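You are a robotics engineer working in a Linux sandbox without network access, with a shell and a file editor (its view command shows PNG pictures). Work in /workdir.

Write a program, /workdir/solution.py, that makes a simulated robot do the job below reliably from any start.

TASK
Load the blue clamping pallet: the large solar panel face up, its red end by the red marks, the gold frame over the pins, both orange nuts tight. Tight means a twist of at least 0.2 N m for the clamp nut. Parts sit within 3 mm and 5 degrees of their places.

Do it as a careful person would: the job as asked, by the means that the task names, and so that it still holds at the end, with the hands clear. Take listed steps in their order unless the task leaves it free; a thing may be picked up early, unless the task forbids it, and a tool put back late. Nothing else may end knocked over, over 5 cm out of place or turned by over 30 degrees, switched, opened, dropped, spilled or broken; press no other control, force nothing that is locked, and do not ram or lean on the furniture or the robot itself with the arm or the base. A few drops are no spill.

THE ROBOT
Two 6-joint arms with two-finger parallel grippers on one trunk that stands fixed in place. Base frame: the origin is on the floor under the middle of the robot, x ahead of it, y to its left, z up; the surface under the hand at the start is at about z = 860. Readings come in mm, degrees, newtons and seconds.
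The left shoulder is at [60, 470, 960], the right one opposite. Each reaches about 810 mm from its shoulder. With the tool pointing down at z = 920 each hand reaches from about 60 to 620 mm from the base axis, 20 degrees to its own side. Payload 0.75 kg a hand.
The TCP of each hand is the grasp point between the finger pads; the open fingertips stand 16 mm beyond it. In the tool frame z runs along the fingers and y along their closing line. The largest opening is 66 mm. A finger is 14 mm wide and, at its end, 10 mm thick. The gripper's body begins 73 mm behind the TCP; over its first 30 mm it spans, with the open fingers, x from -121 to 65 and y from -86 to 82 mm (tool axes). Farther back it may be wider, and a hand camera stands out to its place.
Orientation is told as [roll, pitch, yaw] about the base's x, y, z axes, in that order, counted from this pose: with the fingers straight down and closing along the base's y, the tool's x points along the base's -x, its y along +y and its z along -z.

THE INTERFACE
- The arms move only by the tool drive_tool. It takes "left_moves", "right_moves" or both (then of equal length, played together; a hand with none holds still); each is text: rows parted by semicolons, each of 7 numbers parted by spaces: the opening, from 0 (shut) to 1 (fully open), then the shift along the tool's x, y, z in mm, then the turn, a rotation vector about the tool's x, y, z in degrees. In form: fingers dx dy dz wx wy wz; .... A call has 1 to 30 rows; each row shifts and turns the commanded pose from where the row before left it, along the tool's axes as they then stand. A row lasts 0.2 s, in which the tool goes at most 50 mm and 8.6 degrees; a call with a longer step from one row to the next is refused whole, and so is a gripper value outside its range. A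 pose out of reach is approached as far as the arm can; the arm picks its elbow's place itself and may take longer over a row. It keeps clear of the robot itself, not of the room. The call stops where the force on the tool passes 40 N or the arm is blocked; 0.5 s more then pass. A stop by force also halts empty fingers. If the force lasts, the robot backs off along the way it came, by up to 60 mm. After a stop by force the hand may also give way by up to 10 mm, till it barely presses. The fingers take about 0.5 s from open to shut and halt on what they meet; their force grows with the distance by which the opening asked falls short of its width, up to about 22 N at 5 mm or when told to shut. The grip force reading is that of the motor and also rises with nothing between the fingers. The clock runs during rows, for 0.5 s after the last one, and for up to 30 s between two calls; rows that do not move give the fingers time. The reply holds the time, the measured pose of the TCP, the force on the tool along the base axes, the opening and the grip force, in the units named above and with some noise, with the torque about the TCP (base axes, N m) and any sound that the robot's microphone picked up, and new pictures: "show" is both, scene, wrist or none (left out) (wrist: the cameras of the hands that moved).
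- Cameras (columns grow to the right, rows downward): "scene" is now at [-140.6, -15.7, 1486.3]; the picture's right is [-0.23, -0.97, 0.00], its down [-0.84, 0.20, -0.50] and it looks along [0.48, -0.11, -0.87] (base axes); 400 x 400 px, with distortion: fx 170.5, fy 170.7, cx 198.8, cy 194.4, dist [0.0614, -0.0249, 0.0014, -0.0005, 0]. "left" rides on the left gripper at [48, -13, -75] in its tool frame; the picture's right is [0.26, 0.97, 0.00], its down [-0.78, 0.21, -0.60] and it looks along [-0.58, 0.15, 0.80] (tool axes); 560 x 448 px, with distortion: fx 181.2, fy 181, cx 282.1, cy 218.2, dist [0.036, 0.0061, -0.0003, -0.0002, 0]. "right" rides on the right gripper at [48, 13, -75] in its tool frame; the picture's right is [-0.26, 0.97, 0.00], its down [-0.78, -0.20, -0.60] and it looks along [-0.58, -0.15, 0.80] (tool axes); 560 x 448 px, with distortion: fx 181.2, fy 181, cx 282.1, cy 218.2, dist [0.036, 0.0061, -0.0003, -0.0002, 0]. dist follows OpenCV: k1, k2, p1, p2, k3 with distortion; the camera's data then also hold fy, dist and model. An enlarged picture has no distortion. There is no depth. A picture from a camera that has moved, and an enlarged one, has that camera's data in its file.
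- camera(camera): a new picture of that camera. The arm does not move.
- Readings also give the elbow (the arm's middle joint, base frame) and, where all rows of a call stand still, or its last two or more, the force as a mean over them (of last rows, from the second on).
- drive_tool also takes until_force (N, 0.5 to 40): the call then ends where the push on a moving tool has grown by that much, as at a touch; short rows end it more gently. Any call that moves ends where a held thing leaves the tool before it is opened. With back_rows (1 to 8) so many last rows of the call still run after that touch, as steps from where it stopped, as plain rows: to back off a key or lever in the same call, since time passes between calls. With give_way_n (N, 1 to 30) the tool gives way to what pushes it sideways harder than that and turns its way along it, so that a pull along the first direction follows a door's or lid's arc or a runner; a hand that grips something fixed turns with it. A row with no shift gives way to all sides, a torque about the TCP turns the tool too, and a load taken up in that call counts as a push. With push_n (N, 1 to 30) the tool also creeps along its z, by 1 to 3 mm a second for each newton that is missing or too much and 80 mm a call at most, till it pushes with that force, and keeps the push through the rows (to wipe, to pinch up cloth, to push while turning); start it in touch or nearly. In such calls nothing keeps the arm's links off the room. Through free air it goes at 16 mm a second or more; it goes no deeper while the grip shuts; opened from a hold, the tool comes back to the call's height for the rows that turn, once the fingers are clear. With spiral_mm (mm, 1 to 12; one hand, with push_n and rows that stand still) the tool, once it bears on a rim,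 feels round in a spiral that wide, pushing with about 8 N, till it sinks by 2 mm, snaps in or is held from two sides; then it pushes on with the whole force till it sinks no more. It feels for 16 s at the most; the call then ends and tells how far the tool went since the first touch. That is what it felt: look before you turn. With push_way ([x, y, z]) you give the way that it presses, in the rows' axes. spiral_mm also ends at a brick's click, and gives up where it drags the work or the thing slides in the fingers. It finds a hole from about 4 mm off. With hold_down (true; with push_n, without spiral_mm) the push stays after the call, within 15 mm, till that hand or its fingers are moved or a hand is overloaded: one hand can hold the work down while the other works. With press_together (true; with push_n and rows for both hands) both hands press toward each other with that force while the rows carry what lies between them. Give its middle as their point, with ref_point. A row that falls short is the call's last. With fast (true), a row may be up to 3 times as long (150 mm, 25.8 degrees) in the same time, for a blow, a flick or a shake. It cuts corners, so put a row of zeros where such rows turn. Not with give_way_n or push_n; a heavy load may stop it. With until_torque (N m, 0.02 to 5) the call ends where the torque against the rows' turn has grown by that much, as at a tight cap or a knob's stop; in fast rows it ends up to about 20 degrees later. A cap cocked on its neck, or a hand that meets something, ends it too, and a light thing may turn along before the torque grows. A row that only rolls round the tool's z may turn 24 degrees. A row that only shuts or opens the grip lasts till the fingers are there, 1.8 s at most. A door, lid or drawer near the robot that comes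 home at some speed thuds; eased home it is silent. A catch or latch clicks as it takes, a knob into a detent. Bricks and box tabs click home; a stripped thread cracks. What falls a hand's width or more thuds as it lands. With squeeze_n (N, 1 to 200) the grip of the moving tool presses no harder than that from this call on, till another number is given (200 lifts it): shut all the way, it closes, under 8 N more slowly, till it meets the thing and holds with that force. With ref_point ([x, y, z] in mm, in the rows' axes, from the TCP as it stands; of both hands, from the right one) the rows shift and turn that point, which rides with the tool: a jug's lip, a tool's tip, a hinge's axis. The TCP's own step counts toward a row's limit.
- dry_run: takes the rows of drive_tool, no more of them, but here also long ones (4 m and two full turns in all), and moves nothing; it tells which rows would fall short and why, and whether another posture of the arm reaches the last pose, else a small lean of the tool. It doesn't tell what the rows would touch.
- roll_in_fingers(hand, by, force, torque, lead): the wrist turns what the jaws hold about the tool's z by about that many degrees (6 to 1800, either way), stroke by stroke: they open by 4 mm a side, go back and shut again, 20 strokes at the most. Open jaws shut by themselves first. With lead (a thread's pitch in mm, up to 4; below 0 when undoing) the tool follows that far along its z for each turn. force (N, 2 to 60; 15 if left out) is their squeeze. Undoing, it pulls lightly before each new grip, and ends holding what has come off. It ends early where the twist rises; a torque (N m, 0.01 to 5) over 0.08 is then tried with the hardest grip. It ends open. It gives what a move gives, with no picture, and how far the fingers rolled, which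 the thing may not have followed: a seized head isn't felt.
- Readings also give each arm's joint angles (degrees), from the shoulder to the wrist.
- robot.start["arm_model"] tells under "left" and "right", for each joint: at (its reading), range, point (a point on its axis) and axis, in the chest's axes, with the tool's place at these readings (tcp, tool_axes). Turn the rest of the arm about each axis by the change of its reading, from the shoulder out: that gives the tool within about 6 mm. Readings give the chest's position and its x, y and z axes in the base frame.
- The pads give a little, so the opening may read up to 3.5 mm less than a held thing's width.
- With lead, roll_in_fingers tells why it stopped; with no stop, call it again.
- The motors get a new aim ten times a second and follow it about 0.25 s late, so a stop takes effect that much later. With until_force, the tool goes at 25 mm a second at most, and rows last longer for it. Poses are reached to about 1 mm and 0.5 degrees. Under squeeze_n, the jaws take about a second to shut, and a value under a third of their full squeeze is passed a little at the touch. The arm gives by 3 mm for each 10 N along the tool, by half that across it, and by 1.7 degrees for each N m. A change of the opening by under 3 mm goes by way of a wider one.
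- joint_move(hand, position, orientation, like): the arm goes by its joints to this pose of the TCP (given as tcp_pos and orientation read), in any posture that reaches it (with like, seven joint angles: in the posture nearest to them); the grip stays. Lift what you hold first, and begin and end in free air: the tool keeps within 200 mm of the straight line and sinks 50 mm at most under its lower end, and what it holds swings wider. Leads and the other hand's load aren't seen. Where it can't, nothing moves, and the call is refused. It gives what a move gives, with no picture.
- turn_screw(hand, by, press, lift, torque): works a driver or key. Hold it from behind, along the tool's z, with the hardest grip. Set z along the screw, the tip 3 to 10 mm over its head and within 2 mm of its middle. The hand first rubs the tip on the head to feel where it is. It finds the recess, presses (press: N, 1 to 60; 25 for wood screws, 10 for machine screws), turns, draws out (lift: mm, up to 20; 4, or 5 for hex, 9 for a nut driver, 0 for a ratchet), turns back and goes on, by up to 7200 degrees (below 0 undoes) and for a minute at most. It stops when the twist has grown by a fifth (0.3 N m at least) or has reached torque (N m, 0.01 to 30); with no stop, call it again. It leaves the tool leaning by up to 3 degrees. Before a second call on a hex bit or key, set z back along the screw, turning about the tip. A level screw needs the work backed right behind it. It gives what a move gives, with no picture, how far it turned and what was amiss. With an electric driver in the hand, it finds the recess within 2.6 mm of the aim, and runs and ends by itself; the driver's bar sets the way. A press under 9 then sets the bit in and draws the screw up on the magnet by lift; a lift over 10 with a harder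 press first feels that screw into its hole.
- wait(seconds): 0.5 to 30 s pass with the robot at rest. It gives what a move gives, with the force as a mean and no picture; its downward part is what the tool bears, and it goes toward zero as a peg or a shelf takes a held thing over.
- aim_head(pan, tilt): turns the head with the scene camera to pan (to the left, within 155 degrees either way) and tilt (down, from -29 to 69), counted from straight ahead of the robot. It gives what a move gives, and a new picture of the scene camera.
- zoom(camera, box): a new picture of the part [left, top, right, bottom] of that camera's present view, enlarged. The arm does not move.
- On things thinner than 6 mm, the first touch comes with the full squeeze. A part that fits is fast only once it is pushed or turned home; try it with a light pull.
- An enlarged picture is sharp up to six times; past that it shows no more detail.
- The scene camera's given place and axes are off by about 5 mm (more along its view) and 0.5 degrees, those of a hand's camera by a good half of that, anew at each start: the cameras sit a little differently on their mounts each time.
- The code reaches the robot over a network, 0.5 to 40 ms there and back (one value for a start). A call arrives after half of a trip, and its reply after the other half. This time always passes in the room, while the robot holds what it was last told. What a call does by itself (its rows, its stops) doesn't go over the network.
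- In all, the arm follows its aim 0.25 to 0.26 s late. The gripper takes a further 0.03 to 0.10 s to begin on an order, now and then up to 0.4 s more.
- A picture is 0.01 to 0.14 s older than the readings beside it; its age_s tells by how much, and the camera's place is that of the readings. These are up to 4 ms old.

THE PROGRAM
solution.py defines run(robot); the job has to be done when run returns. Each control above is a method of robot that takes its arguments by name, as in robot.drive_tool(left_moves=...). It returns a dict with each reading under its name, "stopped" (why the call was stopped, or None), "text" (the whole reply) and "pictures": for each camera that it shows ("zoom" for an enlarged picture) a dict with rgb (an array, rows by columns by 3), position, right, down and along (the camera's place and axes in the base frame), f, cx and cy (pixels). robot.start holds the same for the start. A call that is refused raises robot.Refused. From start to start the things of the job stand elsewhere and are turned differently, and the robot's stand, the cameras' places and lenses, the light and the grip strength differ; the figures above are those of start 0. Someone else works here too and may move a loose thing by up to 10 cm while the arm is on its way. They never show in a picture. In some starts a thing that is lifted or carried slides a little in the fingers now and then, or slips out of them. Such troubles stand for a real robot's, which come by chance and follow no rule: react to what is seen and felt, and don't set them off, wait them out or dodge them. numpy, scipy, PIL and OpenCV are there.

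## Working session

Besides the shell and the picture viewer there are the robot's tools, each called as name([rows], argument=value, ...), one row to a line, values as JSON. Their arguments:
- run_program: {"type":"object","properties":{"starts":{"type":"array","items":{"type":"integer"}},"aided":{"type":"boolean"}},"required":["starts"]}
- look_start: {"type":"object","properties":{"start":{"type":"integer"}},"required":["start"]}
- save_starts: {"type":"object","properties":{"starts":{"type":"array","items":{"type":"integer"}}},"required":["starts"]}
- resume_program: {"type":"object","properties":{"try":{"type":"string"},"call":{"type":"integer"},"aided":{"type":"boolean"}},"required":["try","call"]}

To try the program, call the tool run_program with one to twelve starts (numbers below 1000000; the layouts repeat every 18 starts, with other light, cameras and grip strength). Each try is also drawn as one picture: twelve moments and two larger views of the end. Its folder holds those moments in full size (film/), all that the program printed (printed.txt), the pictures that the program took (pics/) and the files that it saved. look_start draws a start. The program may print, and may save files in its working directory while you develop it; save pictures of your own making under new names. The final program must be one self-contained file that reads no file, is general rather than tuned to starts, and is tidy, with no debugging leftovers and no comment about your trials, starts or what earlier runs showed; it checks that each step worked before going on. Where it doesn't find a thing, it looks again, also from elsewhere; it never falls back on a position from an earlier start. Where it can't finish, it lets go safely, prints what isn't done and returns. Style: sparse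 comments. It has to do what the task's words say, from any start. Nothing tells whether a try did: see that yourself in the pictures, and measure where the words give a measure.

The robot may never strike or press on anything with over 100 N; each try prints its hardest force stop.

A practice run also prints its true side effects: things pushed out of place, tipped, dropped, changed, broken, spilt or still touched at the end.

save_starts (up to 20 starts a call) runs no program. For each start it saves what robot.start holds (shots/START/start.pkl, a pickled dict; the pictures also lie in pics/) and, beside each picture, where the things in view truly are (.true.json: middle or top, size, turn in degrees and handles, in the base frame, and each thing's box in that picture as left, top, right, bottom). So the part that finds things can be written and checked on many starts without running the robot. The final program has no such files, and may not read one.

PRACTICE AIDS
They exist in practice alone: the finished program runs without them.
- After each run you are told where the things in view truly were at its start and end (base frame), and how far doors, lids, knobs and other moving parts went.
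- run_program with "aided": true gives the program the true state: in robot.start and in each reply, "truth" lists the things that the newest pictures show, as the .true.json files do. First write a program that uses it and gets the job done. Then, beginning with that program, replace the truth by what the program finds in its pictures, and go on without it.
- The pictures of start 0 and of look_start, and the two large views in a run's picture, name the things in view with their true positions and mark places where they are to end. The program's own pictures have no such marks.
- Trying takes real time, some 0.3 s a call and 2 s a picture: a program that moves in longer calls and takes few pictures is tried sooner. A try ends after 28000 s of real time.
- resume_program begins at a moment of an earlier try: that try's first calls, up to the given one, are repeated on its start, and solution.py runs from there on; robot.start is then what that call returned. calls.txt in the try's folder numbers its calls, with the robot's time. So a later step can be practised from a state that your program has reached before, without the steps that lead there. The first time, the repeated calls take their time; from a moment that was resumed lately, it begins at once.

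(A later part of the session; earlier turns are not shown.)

```bash
cd /workdir && cat src/b_vision.py
```

```text
# ---------------------------------------------------------------- shapes of the parts

BLUE, CELLS, RED, GOLD, ORANGE, COPPER, DARK, GREY, OTHER, UNSURE = range(10)
# For each colour, a mix of red, green, blue and redness that rises where that colour begins.
TONES = np.array([(-1, 0, 1, 0), (-1, 0, 1, 0), (1, -1, 0, 0), (0.5, 0.5, -1, 0), (0, 0, 0, 200), (0, 1, -1, 0), *[(-0.3, -0.4, -0.3, 0)] * 2])


class Shape:
    """Coloured boxes (x0, x1, y0, y1, z0, z1, colour), with z = 0 at the part's underside."""

    def __init__(self, boxes, colours):
        self.boxes = np.array(boxes, float)
        self.colours = colours
        self.solids = [corners(b) for b in self.boxes]
        self.corners = np.vstack(self.solids)
        points, ways = [], []
        for box in self.boxes[self.boxes[:, 6] != UNSURE]:
            c = corners(box)
            for a, b in itertools.combinations(c, 2):
                length = np.linalg.norm(b - a)
                if np.count_nonzero(b - a) == 1 and length > 4:
                    steps = np.linspace(1.2, length - 1.2, int(length / 1.5))
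                    points += [a + (b - a) * s / length for s in steps]
                    ways += [(b - a) / length] * len(steps)
        self.points, self.ways = np.array(points), np.array(ways)

    def face_along(self, eye, rays):
        """The colour that each ray meets first; plus a half on a side wall."""
        rays = np.where(np.abs(rays) < 1e-9, 1e-9, rays)[:, None]
        eye = np.atleast_2d(eye)[:, None]
        a, b = (self.boxes[:, 0:6:2] - eye) / rays, (self.boxes[:, 1:6:2] - eye) / rays
        slabs = np.minimum(a, b)
        enter = np.where(slabs.max(2) > np.maximum(a, b).min(2), np.inf, slabs.max(2))
        first = enter.argmin(1)
        wall = slabs[np.arange(len(first)), first].argmax(1) < 2
        return np.where(np.isfinite(enter.min(1)), self.boxes[first, 6] + 0.5 * wall, OTHER)

    def outline(self, eye):
        """Edge points of the top faces seen from the eye, each with its direction into a known colour, and that colour."""
        rays = self.points - eye
        across = unit(np.cross(unit(rays), self.ways))
        seen = [self.face_along(eye, rays + across * s) for s in (-1.0, -0.004, 0.004, 1.0)]
        keep = (seen[0] == seen[1]) & (seen[2] == seen[3]) & (seen[1] != seen[2])
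        colour = np.where((seen[1] == GOLD) | (seen[2] == GOLD), GOLD, np.minimum(seen[1], seen[2]))
        keep &= (np.maximum(seen[1], seen[2]) < UNSURE) & np.isin(colour, self.colours)
        inward = np.where((seen[1] == colour)[:, None], -across, across)
        return self.points[keep], self.ways[keep], inward[keep], colour[keep].astype(int)

    def plan(self, points):
        eyes = np.c_[points, np.full(len(points), 100.0)]
        return self.face_along(eyes, np.tile([0, 0, -1.0], (len(points), 1))).astype(int)


class Disc:
    """An upright knurled cylinder with a bore."""

    colours = (ORANGE,)

    def __init__(self, radius, foot, height):
        self.radius, self.foot, self.height = radius, foot, height
        self.boxes = np.array([(-radius, radius, -radius, radius, 0, height, ORANGE)])
        a = np.radians(np.arange(0, 360, 2.5))
        self.ring = np.c_[np.cos(a), np.sin(a), 0 * a]
        self.corners = np.vstack([self.ring[::9] * radius + (0, 0, z) for z in (0, height)])
        self.solids = [self.corners]

    def outline(self, eye):
        near = self.ring @ eye > self.radius
        points = self.ring * self.radius + np.outer(np.where(near, self.foot, self.height), (0, 0, 1))
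        ways = np.cross((0, 0, 1), self.ring)
        across = unit(np.cross(points - eye, ways))
        inward = across * np.sign((across * ((0, 0, self.height / 2) - points)).sum(1))[:, None]
        return points, ways, inward, np.full(len(points), ORANGE)

    def plan(self, points):
        return np.where(np.linalg.norm(points, axis=1) < self.radius + 1, ORANGE, OTHER)


def mirrored(box, x=True, y=True):
    return [(*sorted((box[0] * i, box[1] * i)), *sorted((box[2] * j, box[3] * j)), *box[4:])
            for i in ((1, -1) if x else (1,)) for j in ((1, -1) if y else (1,))]


STUD_X, STUD_TOP, PAD_TOP, FRAME_TOP = 61.4, 36.0, 18.0, 29.0
KEY = (48.2, 18.0)
PALLET_BOXES = (
    [(-77.85, 77.85, -42.3, 42.3, 0, 10, BLUE), (-33.95, 33.95, -16.95, 16.95, 10, 18, OTHER), (44.5, 52, 14, 22, 10, 28, UNSURE)]
    + mirrored((-52.4, -29.9, 30.95, 40.8, 10, 10.1, RED), x=False)
    + mirrored((40.9, 44.1, -29, 29, 10, 19, OTHER), y=False) + mirrored((26.1, 44.1, 25.9, 29, 10, 19, OTHER))
    + mirrored((40.4, 44.6, -29.5, 29.5, 18, 21, UNSURE), y=False) + mirrored((25.6, 44.6, 25.4, 29.5, 18, 21, UNSURE))
    + mirrored((53, 70, -8.5, 8.5, 10, 21, UNSURE), y=False) + mirrored((57.5, 65.5, -4, 4, 20, 37, UNSURE), y=False))
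NUT_COVER = mirrored((48, 75, -13.5, 13.5, 29, 48, UNSURE), y=False)
FRAME_BOXES = mirrored((39.67, 73.85, -27.8, 27.8, 0, 8, GOLD), y=False) + mirrored((-39.67, 39.67, 20.17, 27.8, 0, 8, GOLD), x=False)
SEATED_FRAME = [(*box[:4], 21, 29, GOLD) for box in FRAME_BOXES] + [(-40, 40, -25, 25, 18, 21, OTHER)]
PALLET = Shape(PALLET_BOXES, (BLUE, RED))
PALLET_WITH_FRAME = Shape(PALLET_BOXES + SEATED_FRAME + NUT_COVER, (GOLD, BLUE, RED))
FRAME = Shape(FRAME_BOXES, (GOLD,))
PANEL = Shape([(-39.9, 39.9, -24.9, 24.9, 0, 3, OTHER), (-31.2, 31.2, -22.15, 22.15, 3, 3.01, CELLS), (-39.9, -32.3, -24.9, 24.9, 3, 3.01, RED)]
              + mirrored((33.75, 38.65, -9.1, 9.1, 3, 3.02, COPPER), y=False), (CELLS, RED, COPPER))
RIBS = mirrored((-70, 70, 22, 28, 4, 14, UNSURE), x=False)
BOARD = Shape([(-74.8, 74.8, -49.8, 49.8, 0, 4, GREY)], (GREY,))
NUT = Disc(12.75, 4.0, 14.0)

# One finger, from its tip: along the tool's x, outward from its inner face, along the tool's z.
FINGER_TIP = np.array([(8.3, 0, 0), (-1.9, 0, 0), (8.3, 1.4, 0), (-10.9, 2.5, -30), (14.4, 2.5, -30), (14.4, 14.5, -30)])
FINGER_HULLS = [np.vstack([FINGER_TIP, [(-17, 4, -47), (18, 4, -44), (18, 20, -44), (-17, 20, -47)]]),
                np.array([(x, y, z) for y in (3, 23) for x, z in ((18, -41), (25, -45), (29, -52), (26, -64), (-22, -64), (-17, -45))]),
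                corners((-22, 24, 3, 24, -80, -62))]


def pallet_with_panel(x, y):
    return Shape([*PALLET_BOXES, *(PANEL.boxes + (x, x, y, y, PAD_TOP, PAD_TOP, 0))], (BLUE, CELLS, RED))


# ---------------------------------------------------------------- pictures

def camera_pose(pic):
    axes = np.c_[pic["right"], pic["down"], pic["along"]]
    return pose(pic["position"], Rotation.from_matrix(axes).as_matrix())


class View:
    """A picture with its colour masks; `at` is the camera's pose in the frame that things are sought in."""

    def __init__(self, pic, at):
        self.pic, self.at = pic, at
        self.rgb = pic["rgb"].astype(np.float32)
        few = self.rgb[::4, ::4].reshape(-1, 3)
        grey = few[(few.max(1) < 1.45 * few.min(1)) & (few.max(1) < 245) & (few.min(1) > 50)]
        if len(grey) > 200:
            self.rgb /= np.median(grey / grey.mean(1, keepdims=True), 0)
        r, g, b = np.log(cv2.GaussianBlur(self.rgb, (0, 0), 0.7) + 12).transpose(2, 0, 1)
        u, v = r - g, g - b
        light = self.rgb.max(2) / np.percentile(few.max(1), 90)
        slot = np.ones((int(np.clip(7 * pic["f"] / abs(at[2, 3] - TABLE), 1, 25)) | 1,) * 2, np.uint8)
        drab = np.uint8((light > 0.08) & (light < 0.6) & (np.abs(u) < 0.17) & (np.abs(v) < 0.17))
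        self.masks = {BLUE: (u + v < -0.42) & (v < -0.1), CELLS: (u + v < -0.16) & (v < -0.1) & (u > 1.05 * v),
                      RED: (u > 0.4) & (v < 0.3 * u), GOLD: (u < 0.36) & (v > 0.3) & (u < 0.6 * v), ORANGE: (u > 0.3) & (v > 0.38 * u),
                      COPPER: (u < 0.45) & (u + v > 0.28) & (v > 0.16), DARK: light < 0.4,
                      GREY: cv2.morphologyEx(drab, cv2.MORPH_OPEN, slot)}
        self.layers = np.dstack([self.rgb, np.clip(u, 0.1, 0.5)])
        self.hidden = np.zeros(light.shape, np.uint8)

    def project(self, points):
        return project(self.pic, carry(inv(self.at), points))

    def without(self, solids):
        """The same view with these convex solids masked."""
        view = copy.copy(self)
        view.hidden = self.hidden.copy()
        for points in solids:
            hull = cv2.convexHull(np.round(np.clip(self.project(points), -5000, 5000)).astype(np.int32))
            cv2.fillConvexPoly(view.hidden, hull, 1)
            cv2.polylines(view.hidden, [hull], True, 1, 2 * int(1.5 + self.pic["f"] / 200))
        return view

    def sample(self, image, uv, outside=0.0):
        uv = uv.astype(np.float32)
        return cv2.remap(np.asarray(image, np.float32), uv[..., 0], uv[..., 1], cv2.INTER_LINEAR,
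                         borderMode=cv2.BORDER_CONSTANT, borderValue=outside)

    def colour_at(self, points):
        uv = self.project(points)[None]
        seen = self.sample(self.hidden, uv, 1.0)[0] == 0
        return self.sample(self.rgb, uv)[0][seen]

    def edges(self, uv, inward, colours, reach):
        """How far along `inward` the colour begins, to a fraction of a pixel; nan where no edge shows."""
        steps = np.arange(-reach - 3, reach + 3.1, 0.5)
        line = uv[:, None] + inward[:, None] * steps[:, None]
        tone = np.einsum("nkc,nc->nk", self.sample(self.layers, line), TONES[colours])
        tone[self.sample(self.hidden, line, 1.0) > 0] = np.nan
        rise = np.nan_to_num(tone[:, 9:-3] - tone[:, 3:-9] + 0 * (tone[:, 12:] + tone[:, :-12]))
        least = np.zeros(len(uv))
        for colour in set(colours):
            own = colours == colour
            shows = self.sample(self.masks[colour], line[own]) > 0.5
            rise[own] *= shows[:, 10:-2] & ~(shows[:, :-12] & (colour == ORANGE))
            least[own] = max(15.0, 0.4 * np.percentile(rise[own].max(1), 70))
        peak = (rise * (1 - 0.4 * np.abs(steps[6:-6]) / reach)).argmax(1)
        rows = np.arange(len(uv))[:, None]
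        near = peak[:, None] + np.arange(1, 11)
        slope = np.nan_to_num(tone[rows, near + 1] - tone[rows, near])
        slope = np.maximum(slope - 0.25 * slope.max(1, keepdims=True), 0)
        offset = (slope * (steps[near] + 0.25)).sum(1) / (slope.sum(1) + 1e-9)
        return np.where(rise[rows[:, 0], peak] > least, offset, np.nan)


def project(pic, points):
    xy = points[..., :2] / np.maximum(points[..., 2:], 1.0)
    if pic.get("dist") is not None:
        r2 = np.minimum((xy ** 2).sum(-1, keepdims=True), 4.0)
        xy = xy * (1 + pic["dist"][0] * r2 + pic["dist"][1] * r2 ** 2)
    return xy * (pic["f"], pic.get("fy", pic["f"])) + (pic["cx"], pic["cy"])


def match_edges(view, shape, T, reach):
    points, ways, inward, colours = shape.outline(carry(inv(T), view.at[:3, 3]))
    uv = view.project(carry(T, points))
    normal = unit(view.project(carry(T, points + 0.2 * ways)) - uv)[:, ::-1] * (1, -1)
    normal *= np.sign(((view.project(carry(T, points + 0.2 * inward)) - uv) * normal).sum(1))[:, None]
    seen = view.sample(view.hidden, uv[:, None] + normal[:, None] * [[-3], [3]], 1.0).max(1) == 0
    if not seen.any():
        return points[seen], uv[seen], normal[seen], np.zeros(0)
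    points, uv, normal = points[seen], uv[seen], normal[seen]
    offset = view.edges(uv, normal, colours[seen], reach)
    return points, uv + normal * offset[:, None], normal, offset


class Fit:
    """The pose of a shape whose outline lies best on the pictures' edges."""

    def __init__(self, views, shape, guess, doubt=(15, 15, 15, 6, 6, 8), reaches=(20, 12, 6, 3, 3)):
        T, stiffness = guess, np.diag(1 / np.square(doubt, dtype=float))
        self.T, self.count, self.share, self.spread = guess, 0, 0.0, np.array(doubt, float)
        for reach in reaches:
            matches = [(view, *match_edges(view, shape, T, reach)[:3]) for view in views]

            def misses(at):
                return np.concatenate([((v.project(carry(at, p)) - uv) * n).sum(1) for v, p, uv, n in matches])

            if np.isfinite(misses(T)).sum() < 12:
                return
            for width in (1.0, 0.6, 0.35, 0.25):
                miss = misses(T)
                found = np.isfinite(miss)
                slope = np.stack([(misses(T @ twist(0.01 * e)) - miss)[found] / 0.01 for e in np.eye(6)], 1)
                weight = 1 / (1 + (miss[found] / max(0.6, reach * width * 0.6)) ** 2) ** 2 / max(2.0, reach ** 2 / 4)
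                normal = slope.T @ (slope * weight[:, None]) + stiffness
                pull = slope.T @ (weight * miss[found]) + stiffness @ untwist(inv(guess) @ T)
                T = T @ twist(-np.linalg.solve(normal, pull))
        good = np.abs(np.nan_to_num(misses(T), nan=99.0)) < max(1.2, views[0].pic["f"] / 250)
        self.T, self.count, self.share = T, int(good.sum()), float(good.mean())
        self.spread = np.sqrt(np.diag(np.linalg.inv(normal)))


def search(views, shape, area, level, yaws=range(0, 360, 5), count=1, cell=2.0):
    """Best places (score, pose) of a shape lying at `level` within area (x0, x1, y0, y1), by its colours."""
    half = int((np.linalg.norm(shape.corners[:, :2], axis=1).max() + 10) / cell)
    xs, ys = (np.arange(area[k] - half * cell, area[k + 1] + half * cell + 1, cell) for k in (0, 2))
    grid = np.stack(np.meshgrid(*[np.arange(-half, half + 1) * cell] * 2, indexing="ij"), -1)
    plan = shape.plan(grid.reshape(-1, 2)).reshape(grid.shape[:2])
    best = np.full((len(xs) - 2 * half, len(ys) - 2 * half), -9.0)
    best_yaw = np.zeros_like(best)
    layers = []
    for colour, weight in zip(shape.colours, np.array([1.0, 0.4, 0.15]) / sum([1.0, 0.4, 0.15][:len(shape.colours)])):
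        top = level + shape.boxes[shape.boxes[:, 6] == colour, 5].max()
        uvs = [view.project(np.stack(np.meshgrid(xs, ys, [top], indexing="ij"), -1)[:, :, 0]) for view in views]
        clear = [1 - view.sample(view.hidden, uv, 1.0) for view, uv in zip(views, uvs)]
        has = sum(c * view.sample(view.masks[colour], uv) for c, view, uv in zip(clear, views, uvs)) / np.maximum(sum(clear), 1)
        body = (plan == colour).astype(np.float32)
        alike = (plan == UNSURE) | (np.maximum(plan, colour) <= CELLS)
        rim = cv2.dilate(body, np.ones((9, 9))) * (1 - cv2.dilate(body, np.ones((3, 3)))) * ~alike
        body, rim = body * weight / body.sum(), rim * weight / min(body.sum(), 1.4 * rim.sum())
        layers += [(has, 1.3 * body - rim), (np.minimum(sum(clear), 1), -0.3 * body)]
    for yaw in yaws:
        spin = cv2.getRotationMatrix2D((half, half), float(yaw), 1.0)
        score = sum(cv2.matchTemplate(np.float32(image), cv2.warpAffine(np.float32(kernel), spin, kernel.shape), cv2.TM_CCORR)
                    for image, kernel in layers)
        best_yaw[score > best] = yaw
        best = np.maximum(best, score)
    places = []
    for _ in range(count):
        i, j = np.unravel_index(best.argmax(), best.shape)
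        places.append((best[i, j], flat(xs[i + half], ys[j + half], level, best_yaw[i, j])))
        gap = int(max(shape.corners[:, 1].max(), 20) / cell)
        best[max(0, i - gap):i + gap + 1, max(0, j - gap):j + gap + 1] = -9
    return places


def finger_points(points, side, width):
    return (points + (0, width / 2, TIP - 0.8)) * (1, side, 1)


class FingerTips:
    """The outlines of both fingertips as the hand's own camera sees them, in the tool frame."""

    def __init__(self, width):
        rows = []
        for side in (1, -1):
            c = finger_points(FINGER_TIP, side, width)
            for a, b, first, last, n in ((0, 1, 0.15, 0.85, 24), (1, 3, 0.05, 0.8, 30), (2, 5, 0.05, 0.8, 30)):
                rows += [(c[a] + (c[b] - c[a]) * s, unit(c[b] - c[a]), c.mean(0)) for s in np.linspace(first, last, n)]
        self.points, self.ways, self.middles = np.array(rows).transpose(1, 0, 2)

    def outline(self, eye):
        across = unit(np.cross(self.points - eye, self.ways))
        inward = across * np.sign((across * (self.middles - self.points)).sum(1))[:, None]
        return self.points, self.ways, inward, np.full(len(inward), DARK)


def nominal_mount(hand):
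    along = unit(np.array([-0.5772, 0.1535 * SIDE[hand], 0.802]))
    right = unit(np.cross(along, (0, 0, 1)))
    return pose((48, -12.75 * SIDE[hand], -75), np.c_[right, np.cross(along, right), along])
```

```bash
cd /workdir && cat src/d_1_scene.py src/d_2_plan.py
```

```text
# ---------------------------------------------------------------- the things on the bench

BENCH_DEPTH = 275.0


def grip_pose(width, tip, station, flip, lean, roll):
    """A tool pose in a part's own frame; `tip` is the height of the higher finger's lowest corner."""
    R = turn((roll, 0, 0)) @ turn((0, 0, flip)) @ turn((0, -lean, 0)) @ DOWN
    height = tip + np.abs(np.sin(np.radians([lean, roll]))) @ (7, -width / 2)
    return pose((station, 0, height), R) @ pose((0, 0, -TIP))


class Part:
    """A loose thing. `T` is where it lies; `seat` is its place on the pallet, once it is there.

    A nut is `down` when it has been run down its stud, and `done` when it is tight. A grip is `width` wide and puts the fingertips at the height `tip`, or at most `slack` higher. Grips farther from
    the middle or more leaning than `seating` allows serve only to move the thing about."""

    def __init__(self, name, shape, doubt, width=0, opening=OPENING, tip=0, slack=3, stations=(0,), flips=(0, 180), leans=(0,),
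                 rolls=(0,), seating=(0, 0), seats=(), dragged=False, extra=()):
        self.name, self.shape, self.doubt, self.seats, self.dragged = name, shape, doubt, seats, dragged
        self.width, self.opening, self.tip, self.slack = width, opening, tip, slack
        self.T = self.seat = None
        self.down = self.done = False
        self.boxes = np.array([*shape.boxes, *extra])
        self.half = np.abs(shape.corners[:, :2]).max(0)
        self.middle = max((box[5] for box in self.boxes if box[0] < 0 < box[1] and box[2] < 0 < box[3]), default=0)
        options = np.array(list(itertools.product(stations, flips, leans, rolls)), float)
        self.grips = np.array([grip_pose(width, tip, *option) for option in options])
        station, _, lean, roll = np.abs(options.T)
        self.costs = 25 * (station / self.half[0]) ** 2 + lean / 3 + (lean / 10) ** 2 + (roll / 4) ** 2
        self.seating = np.flatnonzero((station <= seating[0]) & (lean <= seating[1]))

    def solids(self):
        return [carry(self.T, points) for points in self.shape.solids]

    def footprint(self):
        x, y = (np.linspace(-h, h, int(h / 5) + 2) for h in self.half)
        return carry(self.T, [(i, j, 0) for i in x for j in y])[:, :2]

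    def depth(self, points):
        """How far points lie under this part's upper surface."""
        local = carry(inv(self.T), points)[..., None, :]
        over = ((local[..., :2] > self.boxes[:, [0, 2]] - 1) & (local[..., :2] < self.boxes[:, [1, 3]] + 1)).all(-1)
        return np.where(over, self.boxes[:, 5] - local[..., 2], -99).max(-1)


def room(half, poses, points):
    """The gap between a rectangle at each of these poses and the nearest of the points."""
    gaps = []
    for some in np.array_split(poses, len(poses) // 500 + 1):
        local = (points - some[:, None, :2, 3]) @ some[:, :2, :2]
        gaps.append((np.abs(local) - half).max(-1).min(-1))
    return np.concatenate(gaps)


def front_edge(views):
    """The x of the bench's front edge: a step in brightness, with a slot every 40 mm behind it."""
    xs = np.arange(190.0, 720)
    ground = np.stack(np.meshgrid(xs, np.arange(-150.0, 400, 4), [TABLE], indexing="ij"), -1)[:, :, 0]
    rows = [view.sample(view.rgb.min(2) / np.percentile(view.rgb, 80), view.project(ground), np.nan) for view in views]
    light = np.nan_to_num(np.ma.median(np.ma.masked_invalid(np.hstack(rows)), 1).filled(0))
    slot = np.minimum(np.roll(light, 8), np.roll(light, -8)) - light
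    scores = [slot[k + 20:k + 221:40].sum() + 2 * (light[k + 2:k + 14].mean() - light[k - 12:k - 1].mean()) for k in range(12, 300)]
    return xs[12 + np.argmax(scores)]


class Bench:
    """What lies where, as last seen."""

    def __init__(self, robot):
        self.robot = robot
        self.pallet = Part("pallet", PALLET, (15, 15, 15, 6, 6, 8), 58.3, tip=12, stations=(-35, 35), leans=(0, 10, 20, 30, 36), dragged=True)
        self.panel = Part("panel", PANEL, (15, 15, 15, 12, 12, 8), 50, 59, slack=1, stations=(-27, -16, -8, 0, 8, 16, 27),
                          leans=(-10, 0, 10, 20, 30), rolls=(-13, -7, 0, 7, 13), seating=(27, 30), seats=[flat(0, 0, PAD_TOP)])
        self.frame = Part("frame", FRAME, (15, 15, 15, 6, 6, 8), 56, tip=1.5, stations=(-55, 0, 55), leans=(-10, 0, 10, 20, 30, 36),
                          seating=(0, 20), seats=[flat(0, 0, PAD_TOP + 3)], dragged=True)
        self.nuts = [Part("nut", NUT, (15, 15, 4, 0.2, 0.2, 0.2), 25, 38, tip=5, flips=range(0, 360, 30), leans=(0, 15, 30),
                          seats=[flat(x, 0, STUD_TOP) for x in (STUD_X, -STUD_X)]) for _ in range(2)]
        self.board = Part("board", BOARD, (15, 15, 2, 1, 1, 8), extra=RIBS)
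        self.parts = [self.pallet, self.frame, self.panel, *self.nuts, self.board]
        self.front = self.right = None

    def loose(self, *but):
        return [p for p in self.parts if p.T is not None and p.seat is None and p not in but]

    def open_seats(self, part):
        if part.seat is not None:
            return [part.seat]
        taken = [nut.seat[0, 3] for nut in self.nuts if nut.seat is not None]
        return [seat for seat in part.seats if seat[0, 3] not in taken]

    def put(self, part, T):
        part.T = T
        for rider in self.parts:
            if rider.seat is not None and part is self.pallet:
                rider.T = T @ rider.seat

    def fit(self, part, views, guesses, doubt=None, enough=1.1):
        """The best fit from these guesses, or None where the part does not show there. The first is also tried at close range."""
        fits = [Fit(views, part.shape, T, doubt or part.doubt, (6, 4, 3, 3)) for T in guesses[:1]]
        for T in guesses:
            if not any(f.share > enough and f.count > 100 for f in fits):
                fits.append(Fit(views, part.shape, T, doubt or part.doubt))
        fit = max(fits, key=lambda f: f.count * f.share, default=None)
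        if fit: note("  fit", part.name, len(VIEWS) - 1, fit.count, fit.share, brief(fit.T), fit.spread)  # dev
        if fit and VIEWS and views[0].pic is VIEWS[-1]["pic"]: VIEWS[-1]["fits"].append((shape_name(part.shape), fit.T, views[0].hidden))  # dev
        if fit is None or fit.count < 30 or fit.share < 0.45:
            return None
        turned = fit.T @ flat(0, 0, 0, 180)
        if part.shape in END_MARKS and END_MARKS[part.shape](views, turned) > END_MARKS[part.shape](views, fit.T) + 1:
            note("  FLIP", part.name)  # dev
            fit.T = turned
        return fit

    def seek(self, part, views, area, levels, yaws=range(0, 360, 5), count=1):
        yaws = [0] if part in self.nuts else yaws
        places = [place for level in levels for place in search(views, part.shape, area, level, yaws, count)]
        note("  seek", part.name, [(round(float(s), 2), brief(T)[:4]) for s, T in places])  # dev
        return [T for score, T in places if score > max(0.06, 0.6 * max(score for score, _ in places))]

    def scene_views(self, pan, tilt):
        whole = self.robot.aim_head(pan=pan, tilt=tilt)["pictures"]["scene"]
        near, far = (240, 620) if self.front is None else (self.front, self.front + BENCH_DEPTH + 80)
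        views = []
        for y in (-280, 20, 320):
            uv = project(whole, carry(inv(camera_pose(whole)), corners((near, far, y - 170, y + 170, TABLE, TABLE))))
            pic = self.robot.zoom(camera="scene", box=box_round(whole, uv, 6))["pictures"]["zoom"]
            views.append(View(pic, camera_pose(pic)))
        return views

    def survey(self, views):
        """Find all that is not yet on the pallet. Tells what is missing."""
        if self.front is None:
            self.front = front_edge(views)
            note("front", self.front)  # dev
        missing, found = [], []
        for part in self.parts:
            if part in self.nuts and part.seat is not None and not part.down and self.pallet in found:
                fit = self.fit(part, views, [part.T], (5, 5, 2, 0.2, 0.2, 0.2))
                if fit is None or np.linalg.norm(fit.T[:3, 3] - part.T[:3, 3]) > 7:
                    part.seat = None
            if part.seat is None and not self.find(part, views, found):
                missing.append(part)
            else:
                found.append(part)
        return missing

    def find(self, part, views, found):
        """Search the front of the bench for a part, then all round its last place, then the top of the pallet."""
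        area = (self.front - 10, self.front + BENCH_DEPTH, -420, 580)
        others = [p for p in self.parts if p is not self.pallet and (p in self.nuts and p.seat is not None or p in found and p.seat is None)]
        clear = [view.without([solid for other in others for solid in other.solids()]) for view in views]
        free = [view.without(self.pallet.solids()) for view in clear] if self.pallet in found else clear
        doubt = (15, 15, 15, 12, 12, 8) if part is self.panel else (15, 15, 1, 0.5, 0.5, 8)
        fit = self.fit(part, free, self.seek(part, free, area, [TABLE], count=3), doubt)
        if fit is None and part.T is not None:
            fit = self.fit(part, free, self.seek(part, free, around(part.T, 115), [TABLE], count=2), doubt)
        if fit is None and self.pallet in found and part is not self.board:
            fit = self.fit(part, clear, self.seek(part, clear, around(self.pallet.T, 110), [TABLE + 15, TABLE + 30], count=2))
        if fit:
            self.put(part, fit.T)
            if part in self.nuts and self.frame.done:
                x, y, z = carry(inv(self.pallet.T), fit.T[:3, 3])
                for seat in self.open_seats(part):
                    if np.hypot(x - seat[0, 3], y) < 7 and z > FRAME_TOP - 6:
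                        part.seat = flat(seat[0, 3], 0, FRAME_TOP)
        return fit is not None


def around(T, reach):
    return T[0, 3] - reach, T[0, 3] + reach, T[1, 3] - reach, T[1, 3] + reach


def key_hole(views, T):
    """How much the spot where the frame's key hole should be differs from the gold beside it."""
    spots = np.array([(x, y, 0) for x in (-1, 0, 1) for y in (-1, 0, 1)]) + (*KEY, 8)
    pairs = [(view.colour_at(carry(T, spots)), view.colour_at(carry(T, spots - (0, 12, 0)))) for view in views]
    return max((np.linalg.norm(hole.mean(0) - gold.mean(0)) / 25 for hole, gold in pairs if len(hole) and len(gold)), default=np.nan)


def red_marks(shape, views, T):
    """How red the spots are where a shape's red marks should be."""
    spots = [(x, y, box[5]) for box in shape.boxes[shape.boxes[:, 6] == RED]
             for x in np.linspace(*box[:2], 5)[1:-1] for y in np.linspace(*box[2:4], 12)[1:-1]]
    r, g, b = np.log(np.vstack([view.colour_at(carry(T, spots)) for view in views]) + 12).T
    return excess(np.median(r - g - excess(g, b)), 0) / 0.12 if len(r) > 5 else 0


END_MARKS = {FRAME: key_hole, PANEL: functools.partial(red_marks, PANEL), PALLET: functools.partial(red_marks, PALLET)}


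# ---------------------------------------------------------------- choosing grips and moves

BARRED = 1000.0
SPARE = 12.0
BRACES = np.array([flat(0, 0, 0, flip) @ grip_pose(0, 4, 4, 0, 52, 0) for flip in (0, -20, 20, -36, 36)])
BODY = np.array([(x, y * side, -73.0) for x, y in ((-121, 30), (-38, 86), (32, 86), (65, 28)) for side in (1, -1)])


def bar(over):
    return np.where(over > 0, BARRED + 10 * over, 0)


class Planner:
    """Costs come as arrays over (..., hand, grip); BARRED or more means that it cannot be done."""

    def __init__(self, bench):
        self.bench = bench

    def strain(self, tools, spare=0.0):
        """The cost of tool poses, by the arm's reach and by the room under the gripper's body."""
        body = carry_all(tools, BODY)
        floor = TABLE + np.interp(body[..., 0] - self.bench.front, (270, 280, 310, 320), (38, 66, 66, 88))
        overs = [np.maximum(overreach(hand, tools) + spare, 2 * (floor - body[..., 2]).max(-1)) for hand in SIDE]
        return np.stack([bar(over) + 0.2 * excess(over, -25) for over in overs], -2)

    def taking(self, part):
        """The cost of gripping a part where it lies, with the things round it in the fingers' way."""
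        lowest = carry(part.T, part.shape.corners)[:, 2].min() - TABLE
        tools = raised(part.T, -lowest if lowest < 2.5 else 0) @ part.grips
        across = np.linspace(part.width / 2 + 2, part.opening / 2 + 10, 6)
        tips = carry_all(tools, np.array([(x, y, TIP) for x in (-7, 0, 7) for y in (*across, *-across)]))
        others = [p for p in self.bench.parts if p.T is not None and p is not part and (p.seat is None or part is not self.bench.pallet)]
        rise = np.max([TABLE - tips[..., 2]] + [p.depth(tips) for p in others], (0, 2))
        return self.strain(tools) + bar(rise - part.slack) + 4 * np.clip(rise, -2, 3) + 8 + 60 * np.abs(tools[:, 2, 1]) + part.costs

    def bracing(self, nut, poses, spare=0.0):
        """The cost of steadying the pallet against a nut's twist; the hand must come from its own side."""
        tools = poses[..., None, :, :] @ braces(nut)
        across = np.stack([-SIDE[hand] * tools[..., 1, 2] for hand in SIDE], -2)
        return self.strain(tools, spare) + bar(100 * (0.5 - across)) - 20 * (across - 0.8) + (0, 5, 5, 14, 14)

    def seating(self, part, pallet, grips):
        """The cost of holding a part in its seat, with the pallet where it is or at supposed poses."""
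        poses, spare = (self.bench.pallet.T, 0) if pallet is None else (pallet, SPARE)
        if part.down:
            tools = (poses @ part.seat)[..., None, :, :] @ part.grips[grips]
            facing = np.sign(part.seat[0, 3]) * part.grips[grips, 0, 0]
            return self.strain(tools, spare) + bar(facing - 0.1) + self.bracing(part, poses, spare).min(-1, keepdims=True)[..., ::-1, :]
        if part in self.bench.nuts:
            tools = [(poses @ seat)[..., None, :, :] @ part.grips[part.seating] for seat in self.bench.open_seats(part)]
            return sum(self.strain(each, spare).min(-1, keepdims=True) for each in tools)
        return self.strain((poses @ part.seats[0])[..., None, :, :] @ part.grips[grips], spare)

    def loading(self, part, pallet=None, lies=None):
        """The cost of bringing a part to its seat with one of its seating grips; `lies` are supposed poses of it."""
        if lies is not None:
            grips = part.seating[np.abs(part.grips[part.seating, 2, 1]) < 0.01]
            return self.strain(lies[:, None] @ part.grips[grips], SPARE) + part.costs[grips] + self.seating(part, None, grips)
        if part.seat is not None and pallet is not None:
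            return self.seating(part, pallet, part.seating)
        take = self.taking(part)[:, part.seating]
        few = np.arange(len(part.seating)) if pallet is None else np.unique(take.argsort()[:, :30])
        return take[:, few] + self.seating(part, pallet, part.seating[few])

    def gap(self, part, places, *ignored):
        """The free room round a part at these places."""
        bench, poses = self.bench, flats(places.reshape(-1, 3))
        middle = np.abs(poses[:, 0, 3] - bench.front - BENCH_DEPTH / 2)
        along, across = (np.abs(poses[:, :2, :2]) @ part.half).T
        gap = np.minimum(BENCH_DEPTH / 2 + 8 - middle - along, poses[:, 1, 3] - across - bench.right)
        for other in bench.loose(part, *ignored):
            near = np.linalg.norm(poses[:, :2, 3] - other.T[:2, 3], axis=1) < np.hypot(*part.half) + np.hypot(*other.half) + 40
            if near.any():
                gap[near] = np.minimum(gap[near], room(part.half, poses[near], other.footprint()))
        return gap.reshape(places.shape[:-1])

    def free_places(self, part, dragged=False, turning=True):
        """Places that the part can be brought to, each with a cost for its distance and its lack of room."""
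        start, front = place_of(part.T), self.bench.front
        turns = [0] if part in self.bench.nuts or not turning else range(-105, 106, 15) if dragged else range(-180, 180, 20)
        xs, ys = np.arange(front + 25, front + BENCH_DEPTH, 10), np.arange(self.bench.right + 25, 400, 10)
        goals = np.array(list(itertools.product(xs, ys, start[2] + np.array(turns))))
        margin = 14 if dragged and turning else 18
        goals = goals[self.gap(part, goals) > margin]
        if dragged:
            under = [other for other in self.bench.loose(part) if room(part.half, part.T[None], other.footprint())[0] < -4]
            least = min(margin, self.gap(part, start, *under) - 2)
            for t in np.arange(1, 10) / 10:
                goals = goals[self.gap(part, start + (goals - start) * t, *under) > least]
        gap = self.gap(part, goals)
        return goals, 0.03 * np.linalg.norm(goals - start, axis=1) + 0.3 * excess(40, gap) + 3 * excess(21, gap)

    def best_move(self, part, outlook):
        """The move of a part after which `outlook` of its pose is lowest: (cost, hand, grip, place)."""
        dragged = part.dragged and part.T[2, 3] < TABLE + 5
        goals, cost = self.free_places(part, dragged)
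        taking = self.taking(part)
        tried = np.unique(taking.argsort()[:, :20])
        tools = flats(goals)[:, None] @ part.grips[tried]
        grips = taking[:, tried] + self.strain(tools, SPARE / 2)
        for k, hand in enumerate(SIDE):
            spin = sum(heading(hand, tools)) - sum(heading(hand, part.T @ part.grips[tried]))
            grips[:, k] += BARRED * (dragged & (np.abs(spin - goals[:, 2:] + yaw_of(part.T)) > 90))
        able = grips.min((1, 2), initial=np.inf) < BARRED
        if not able.any():
            return np.inf, None, None, None
        goals, grips = goals[able], grips[able]
        total = grips + (cost[able] + outlook(flats(goals)))[:, None, None]
        goal, hand, grip = np.unravel_index(np.where(grips < BARRED, total, np.inf).argmin(), total.shape)
        return total[goal, hand, grip], list(SIDE)[hand], tried[grip], goals[goal]

    def next_move(self, part, later):
        """What to move so that a part can be loaded: (thing, hand, grip, place), or None where no grip helps."""
        pallet = self.bench.pallet

        def ahead(poses=None):
            return 0.02 * sum(cheapest(self.loading(other, poses)) for other in later)

        def part_move():
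            return (*self.best_move(part, lambda poses: cheapest(self.loading(part, lies=poses)) + ahead()), part)

        def making_room(poses):
            totals, stands = np.full(len(poses), np.inf), pallet.T
            useful = np.flatnonzero(cheapest(self.seating(part, poses, part.seating)) < BARRED)
            for k in useful[::len(useful) // 25 + 1]:
                pallet.T = poses[k]
                totals[k] = part_move()[0]
            pallet.T = stands
            return totals

        moves = [(*self.best_move(pallet, lambda poses: cheapest(self.loading(part, poses)) + ahead(poses)), pallet)]
        if part.seat is None:
            moves.append(part_move())
            if min(move[0] for move in moves) >= BARRED:
                moves.append((*self.best_move(pallet, making_room), pallet))
        cost, hand, grip, place, thing = min(moves, key=lambda move: move[0])
        note("PLAN", part.name, np.array([m[0] for m in moves]))  # dev
        nearer = cost < self.loading(part).min() + ahead() and (part.seat is not None or self.taking(part).min() < BARRED)
        return (thing, hand, grip, place) if cost < BARRED or nearer else None

    def best_place(self, part, hand, grip):
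        """Where to lay down a part that this hand holds by this grip."""
        goals, cost = self.free_places(part)
        if not len(goals):
            raise Trouble("there is no room for the %s" % part.name)
        strain = self.strain(flats(goals)[:, None] @ grip, SPARE / 2)[:, list(SIDE).index(hand), 0]
        return goals[(cost + strain + 9 * strain * (strain >= BARRED) + cheapest(self.loading(part, lies=flats(goals)))).argmin()]

    def best_slide(self, part):
        """How to draw a part that no grip fits to the nearest place where one does: (hand, the tool's lean, way)."""
        goals, cost = self.free_places(part, dragged=True, turning=False)
        cost = 5 * cost + cheapest(self.strain(flats(goals)[:, None] @ part.grips, 2 * SPARE) + part.costs)
        ways = np.c_[goals[:, :2] - part.T[:2, 3], np.zeros(len(goals))]
        options = []
        for (k, hand), lean in itertools.product(enumerate(SIDE), (0, 15, 25, 33)):
            tools = np.tile(touch_pose(part, hand, lean), (len(ways) + 1, 1, 1))
            tools[1:, :3, 3] += ways
            strain = self.strain(tools, SPARE / 2)[k]
            options += [(total, hand, lean, way) for total, way in zip(cost + strain[0] + strain[1:] + lean / 2, ways)
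                        if total < BARRED and np.linalg.norm(way) > 10]
        if not options:
            raise Trouble("the %s cannot be brought to the pallet" % part.name)
        return min(options, key=lambda option: option[0])[1:]


def braces(nut):
    """Tool poses on the pallet that straddle the other nut and lean well away from this one."""
    return flat(-nut.seat[0, 3], 0, FRAME_TOP, 0 if nut.seat[0, 3] > 0 else 180) @ BRACES


def touch_pose(part, hand, lean):
    """The shut fingertips on the middle of a part, pointing away from the shoulder."""
    x, y, z = carry(part.T, (0, 0, part.middle))
    return flat(x, y, z, np.degrees(np.arctan2(y - shoulder(hand)[1], x - shoulder(hand)[0]))) @ grip_pose(0, 0, 0, 0, lean, 0)


def cheapest(cost):
    return cost.min((-2, -1))
```

```bash
cd /workdir && cat ed.py lg.sh sh2.py tt.py rf.py; python3 sh2.py 044_start70:96 044_start70:97 044_start70:102 044_start70:103
```

```text
def sub(f,a,b):
    f={'g':'src/a_geom.py','v':'src/b_vision.py','a':'src/c_arm.py','s':'src/d_1_scene.py','p':'src/d_2_plan.py','j':'src/d_3_job.py'}.get(f,f)
    s=open(f).read(); assert s.count(a)==1,(f,s.count(a),a[:80]); open(f,'w').write(s.replace(a,b))
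def between(f,a,b,new):
    f={'g':'src/a_geom.py','v':'src/b_vision.py','a':'src/c_arm.py','s':'src/d_1_scene.py','p':'src/d_2_plan.py','j':'src/d_3_job.py'}.get(f,f)
    s=open(f).read(); assert s.count(a)==1,(f,s.count(a),a); i=s.index(a); j=s.index(b,i+len(a)) if b else len(s)
    open(f,'w').write(s[:i]+new+s[j:])
#!/bin/bash
# lg.sh RUN [from to] : the log without fits; with a range, in full
d=$(ls -d /workdir/runs/$1* | head -1)
if [ -z "$2" ]; then grep -v "seek\|  fit\|twist\|regrip\|  down\|  shut\|  held\|camera" $d/log.txt | cut -c1-170
else awk -v a=$2 -v b=$3 '{n=substr($1,2)+0; if(n>=a&&n<=b) print}' $d/log.txt | sed 's/array//g; s/  */ /g' | cut -c1-190; fi
# sh2.py run:idx ... : stored views with their fits
exec(open('/workdir/dv.py').read())
ims=[]
for a in sys.argv[1:]:
    run,k=a.split(':');v=oneview(run,int(k))
    im=up(draw(v,[(eval(n),T,h) for n,T,h in v.d['fits']]));cv2.putText(im,a,(5,20),0,.7,(0,0,255),2);ims.append(im)
mont(ims,'/workdir/tmp/a.png',min(3,len(ims)) if len(ims)!=4 else 2)
import pickle,glob,sys
c=pickle.load(open(glob.glob('runs/%s*/calls.pkl'%sys.argv[1])[0],'rb'))
for i in range(int(sys.argv[2]),int(sys.argv[3])+1):
    n,k,r=c[i]
    t=[(x['centre'],x['yaw'],x['tilt'],x['foot_top_z']) for x in r.get('truth',[]) if x['name'] in sys.argv[4:]]
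    h='left' if 'left_moves' in k else 'right' if 'right_moves' in k else None
    print(i,n,r.get('clock'),h and (r[h+'_tcp_pos'],r[h+'_width']),t)
# rf.py NAME run:idx ... : refit stored views and draw them
exec(open('dv.py').read())
def note(*a): pass
b=Bench(None);P={'PANEL':b.panel,'FRAME':b.frame,'NUT':b.nuts[0]};ims=[];cache={}
for a in sys.argv[2:]:
    run,k=a.split(':');v=oneview(run,int(k))
    n,T,h=[f for f in v.d['fits'] if f[0]==sys.argv[1]][-1];v.hidden=h;sh=eval(n)
    f=Fit([v],sh,T,P.get(n,b.pallet).doubt);print(a,f.count,round(f.share,2),untwist(inv(T)@f.T).round(1))
    im=up(draw(v,[(sh,f.T,h)]));cv2.putText(im,a,(5,20),0,.7,(0,0,255),2);ims.append(im)
mont(ims,'/workdir/tmp/a.png',3)
```

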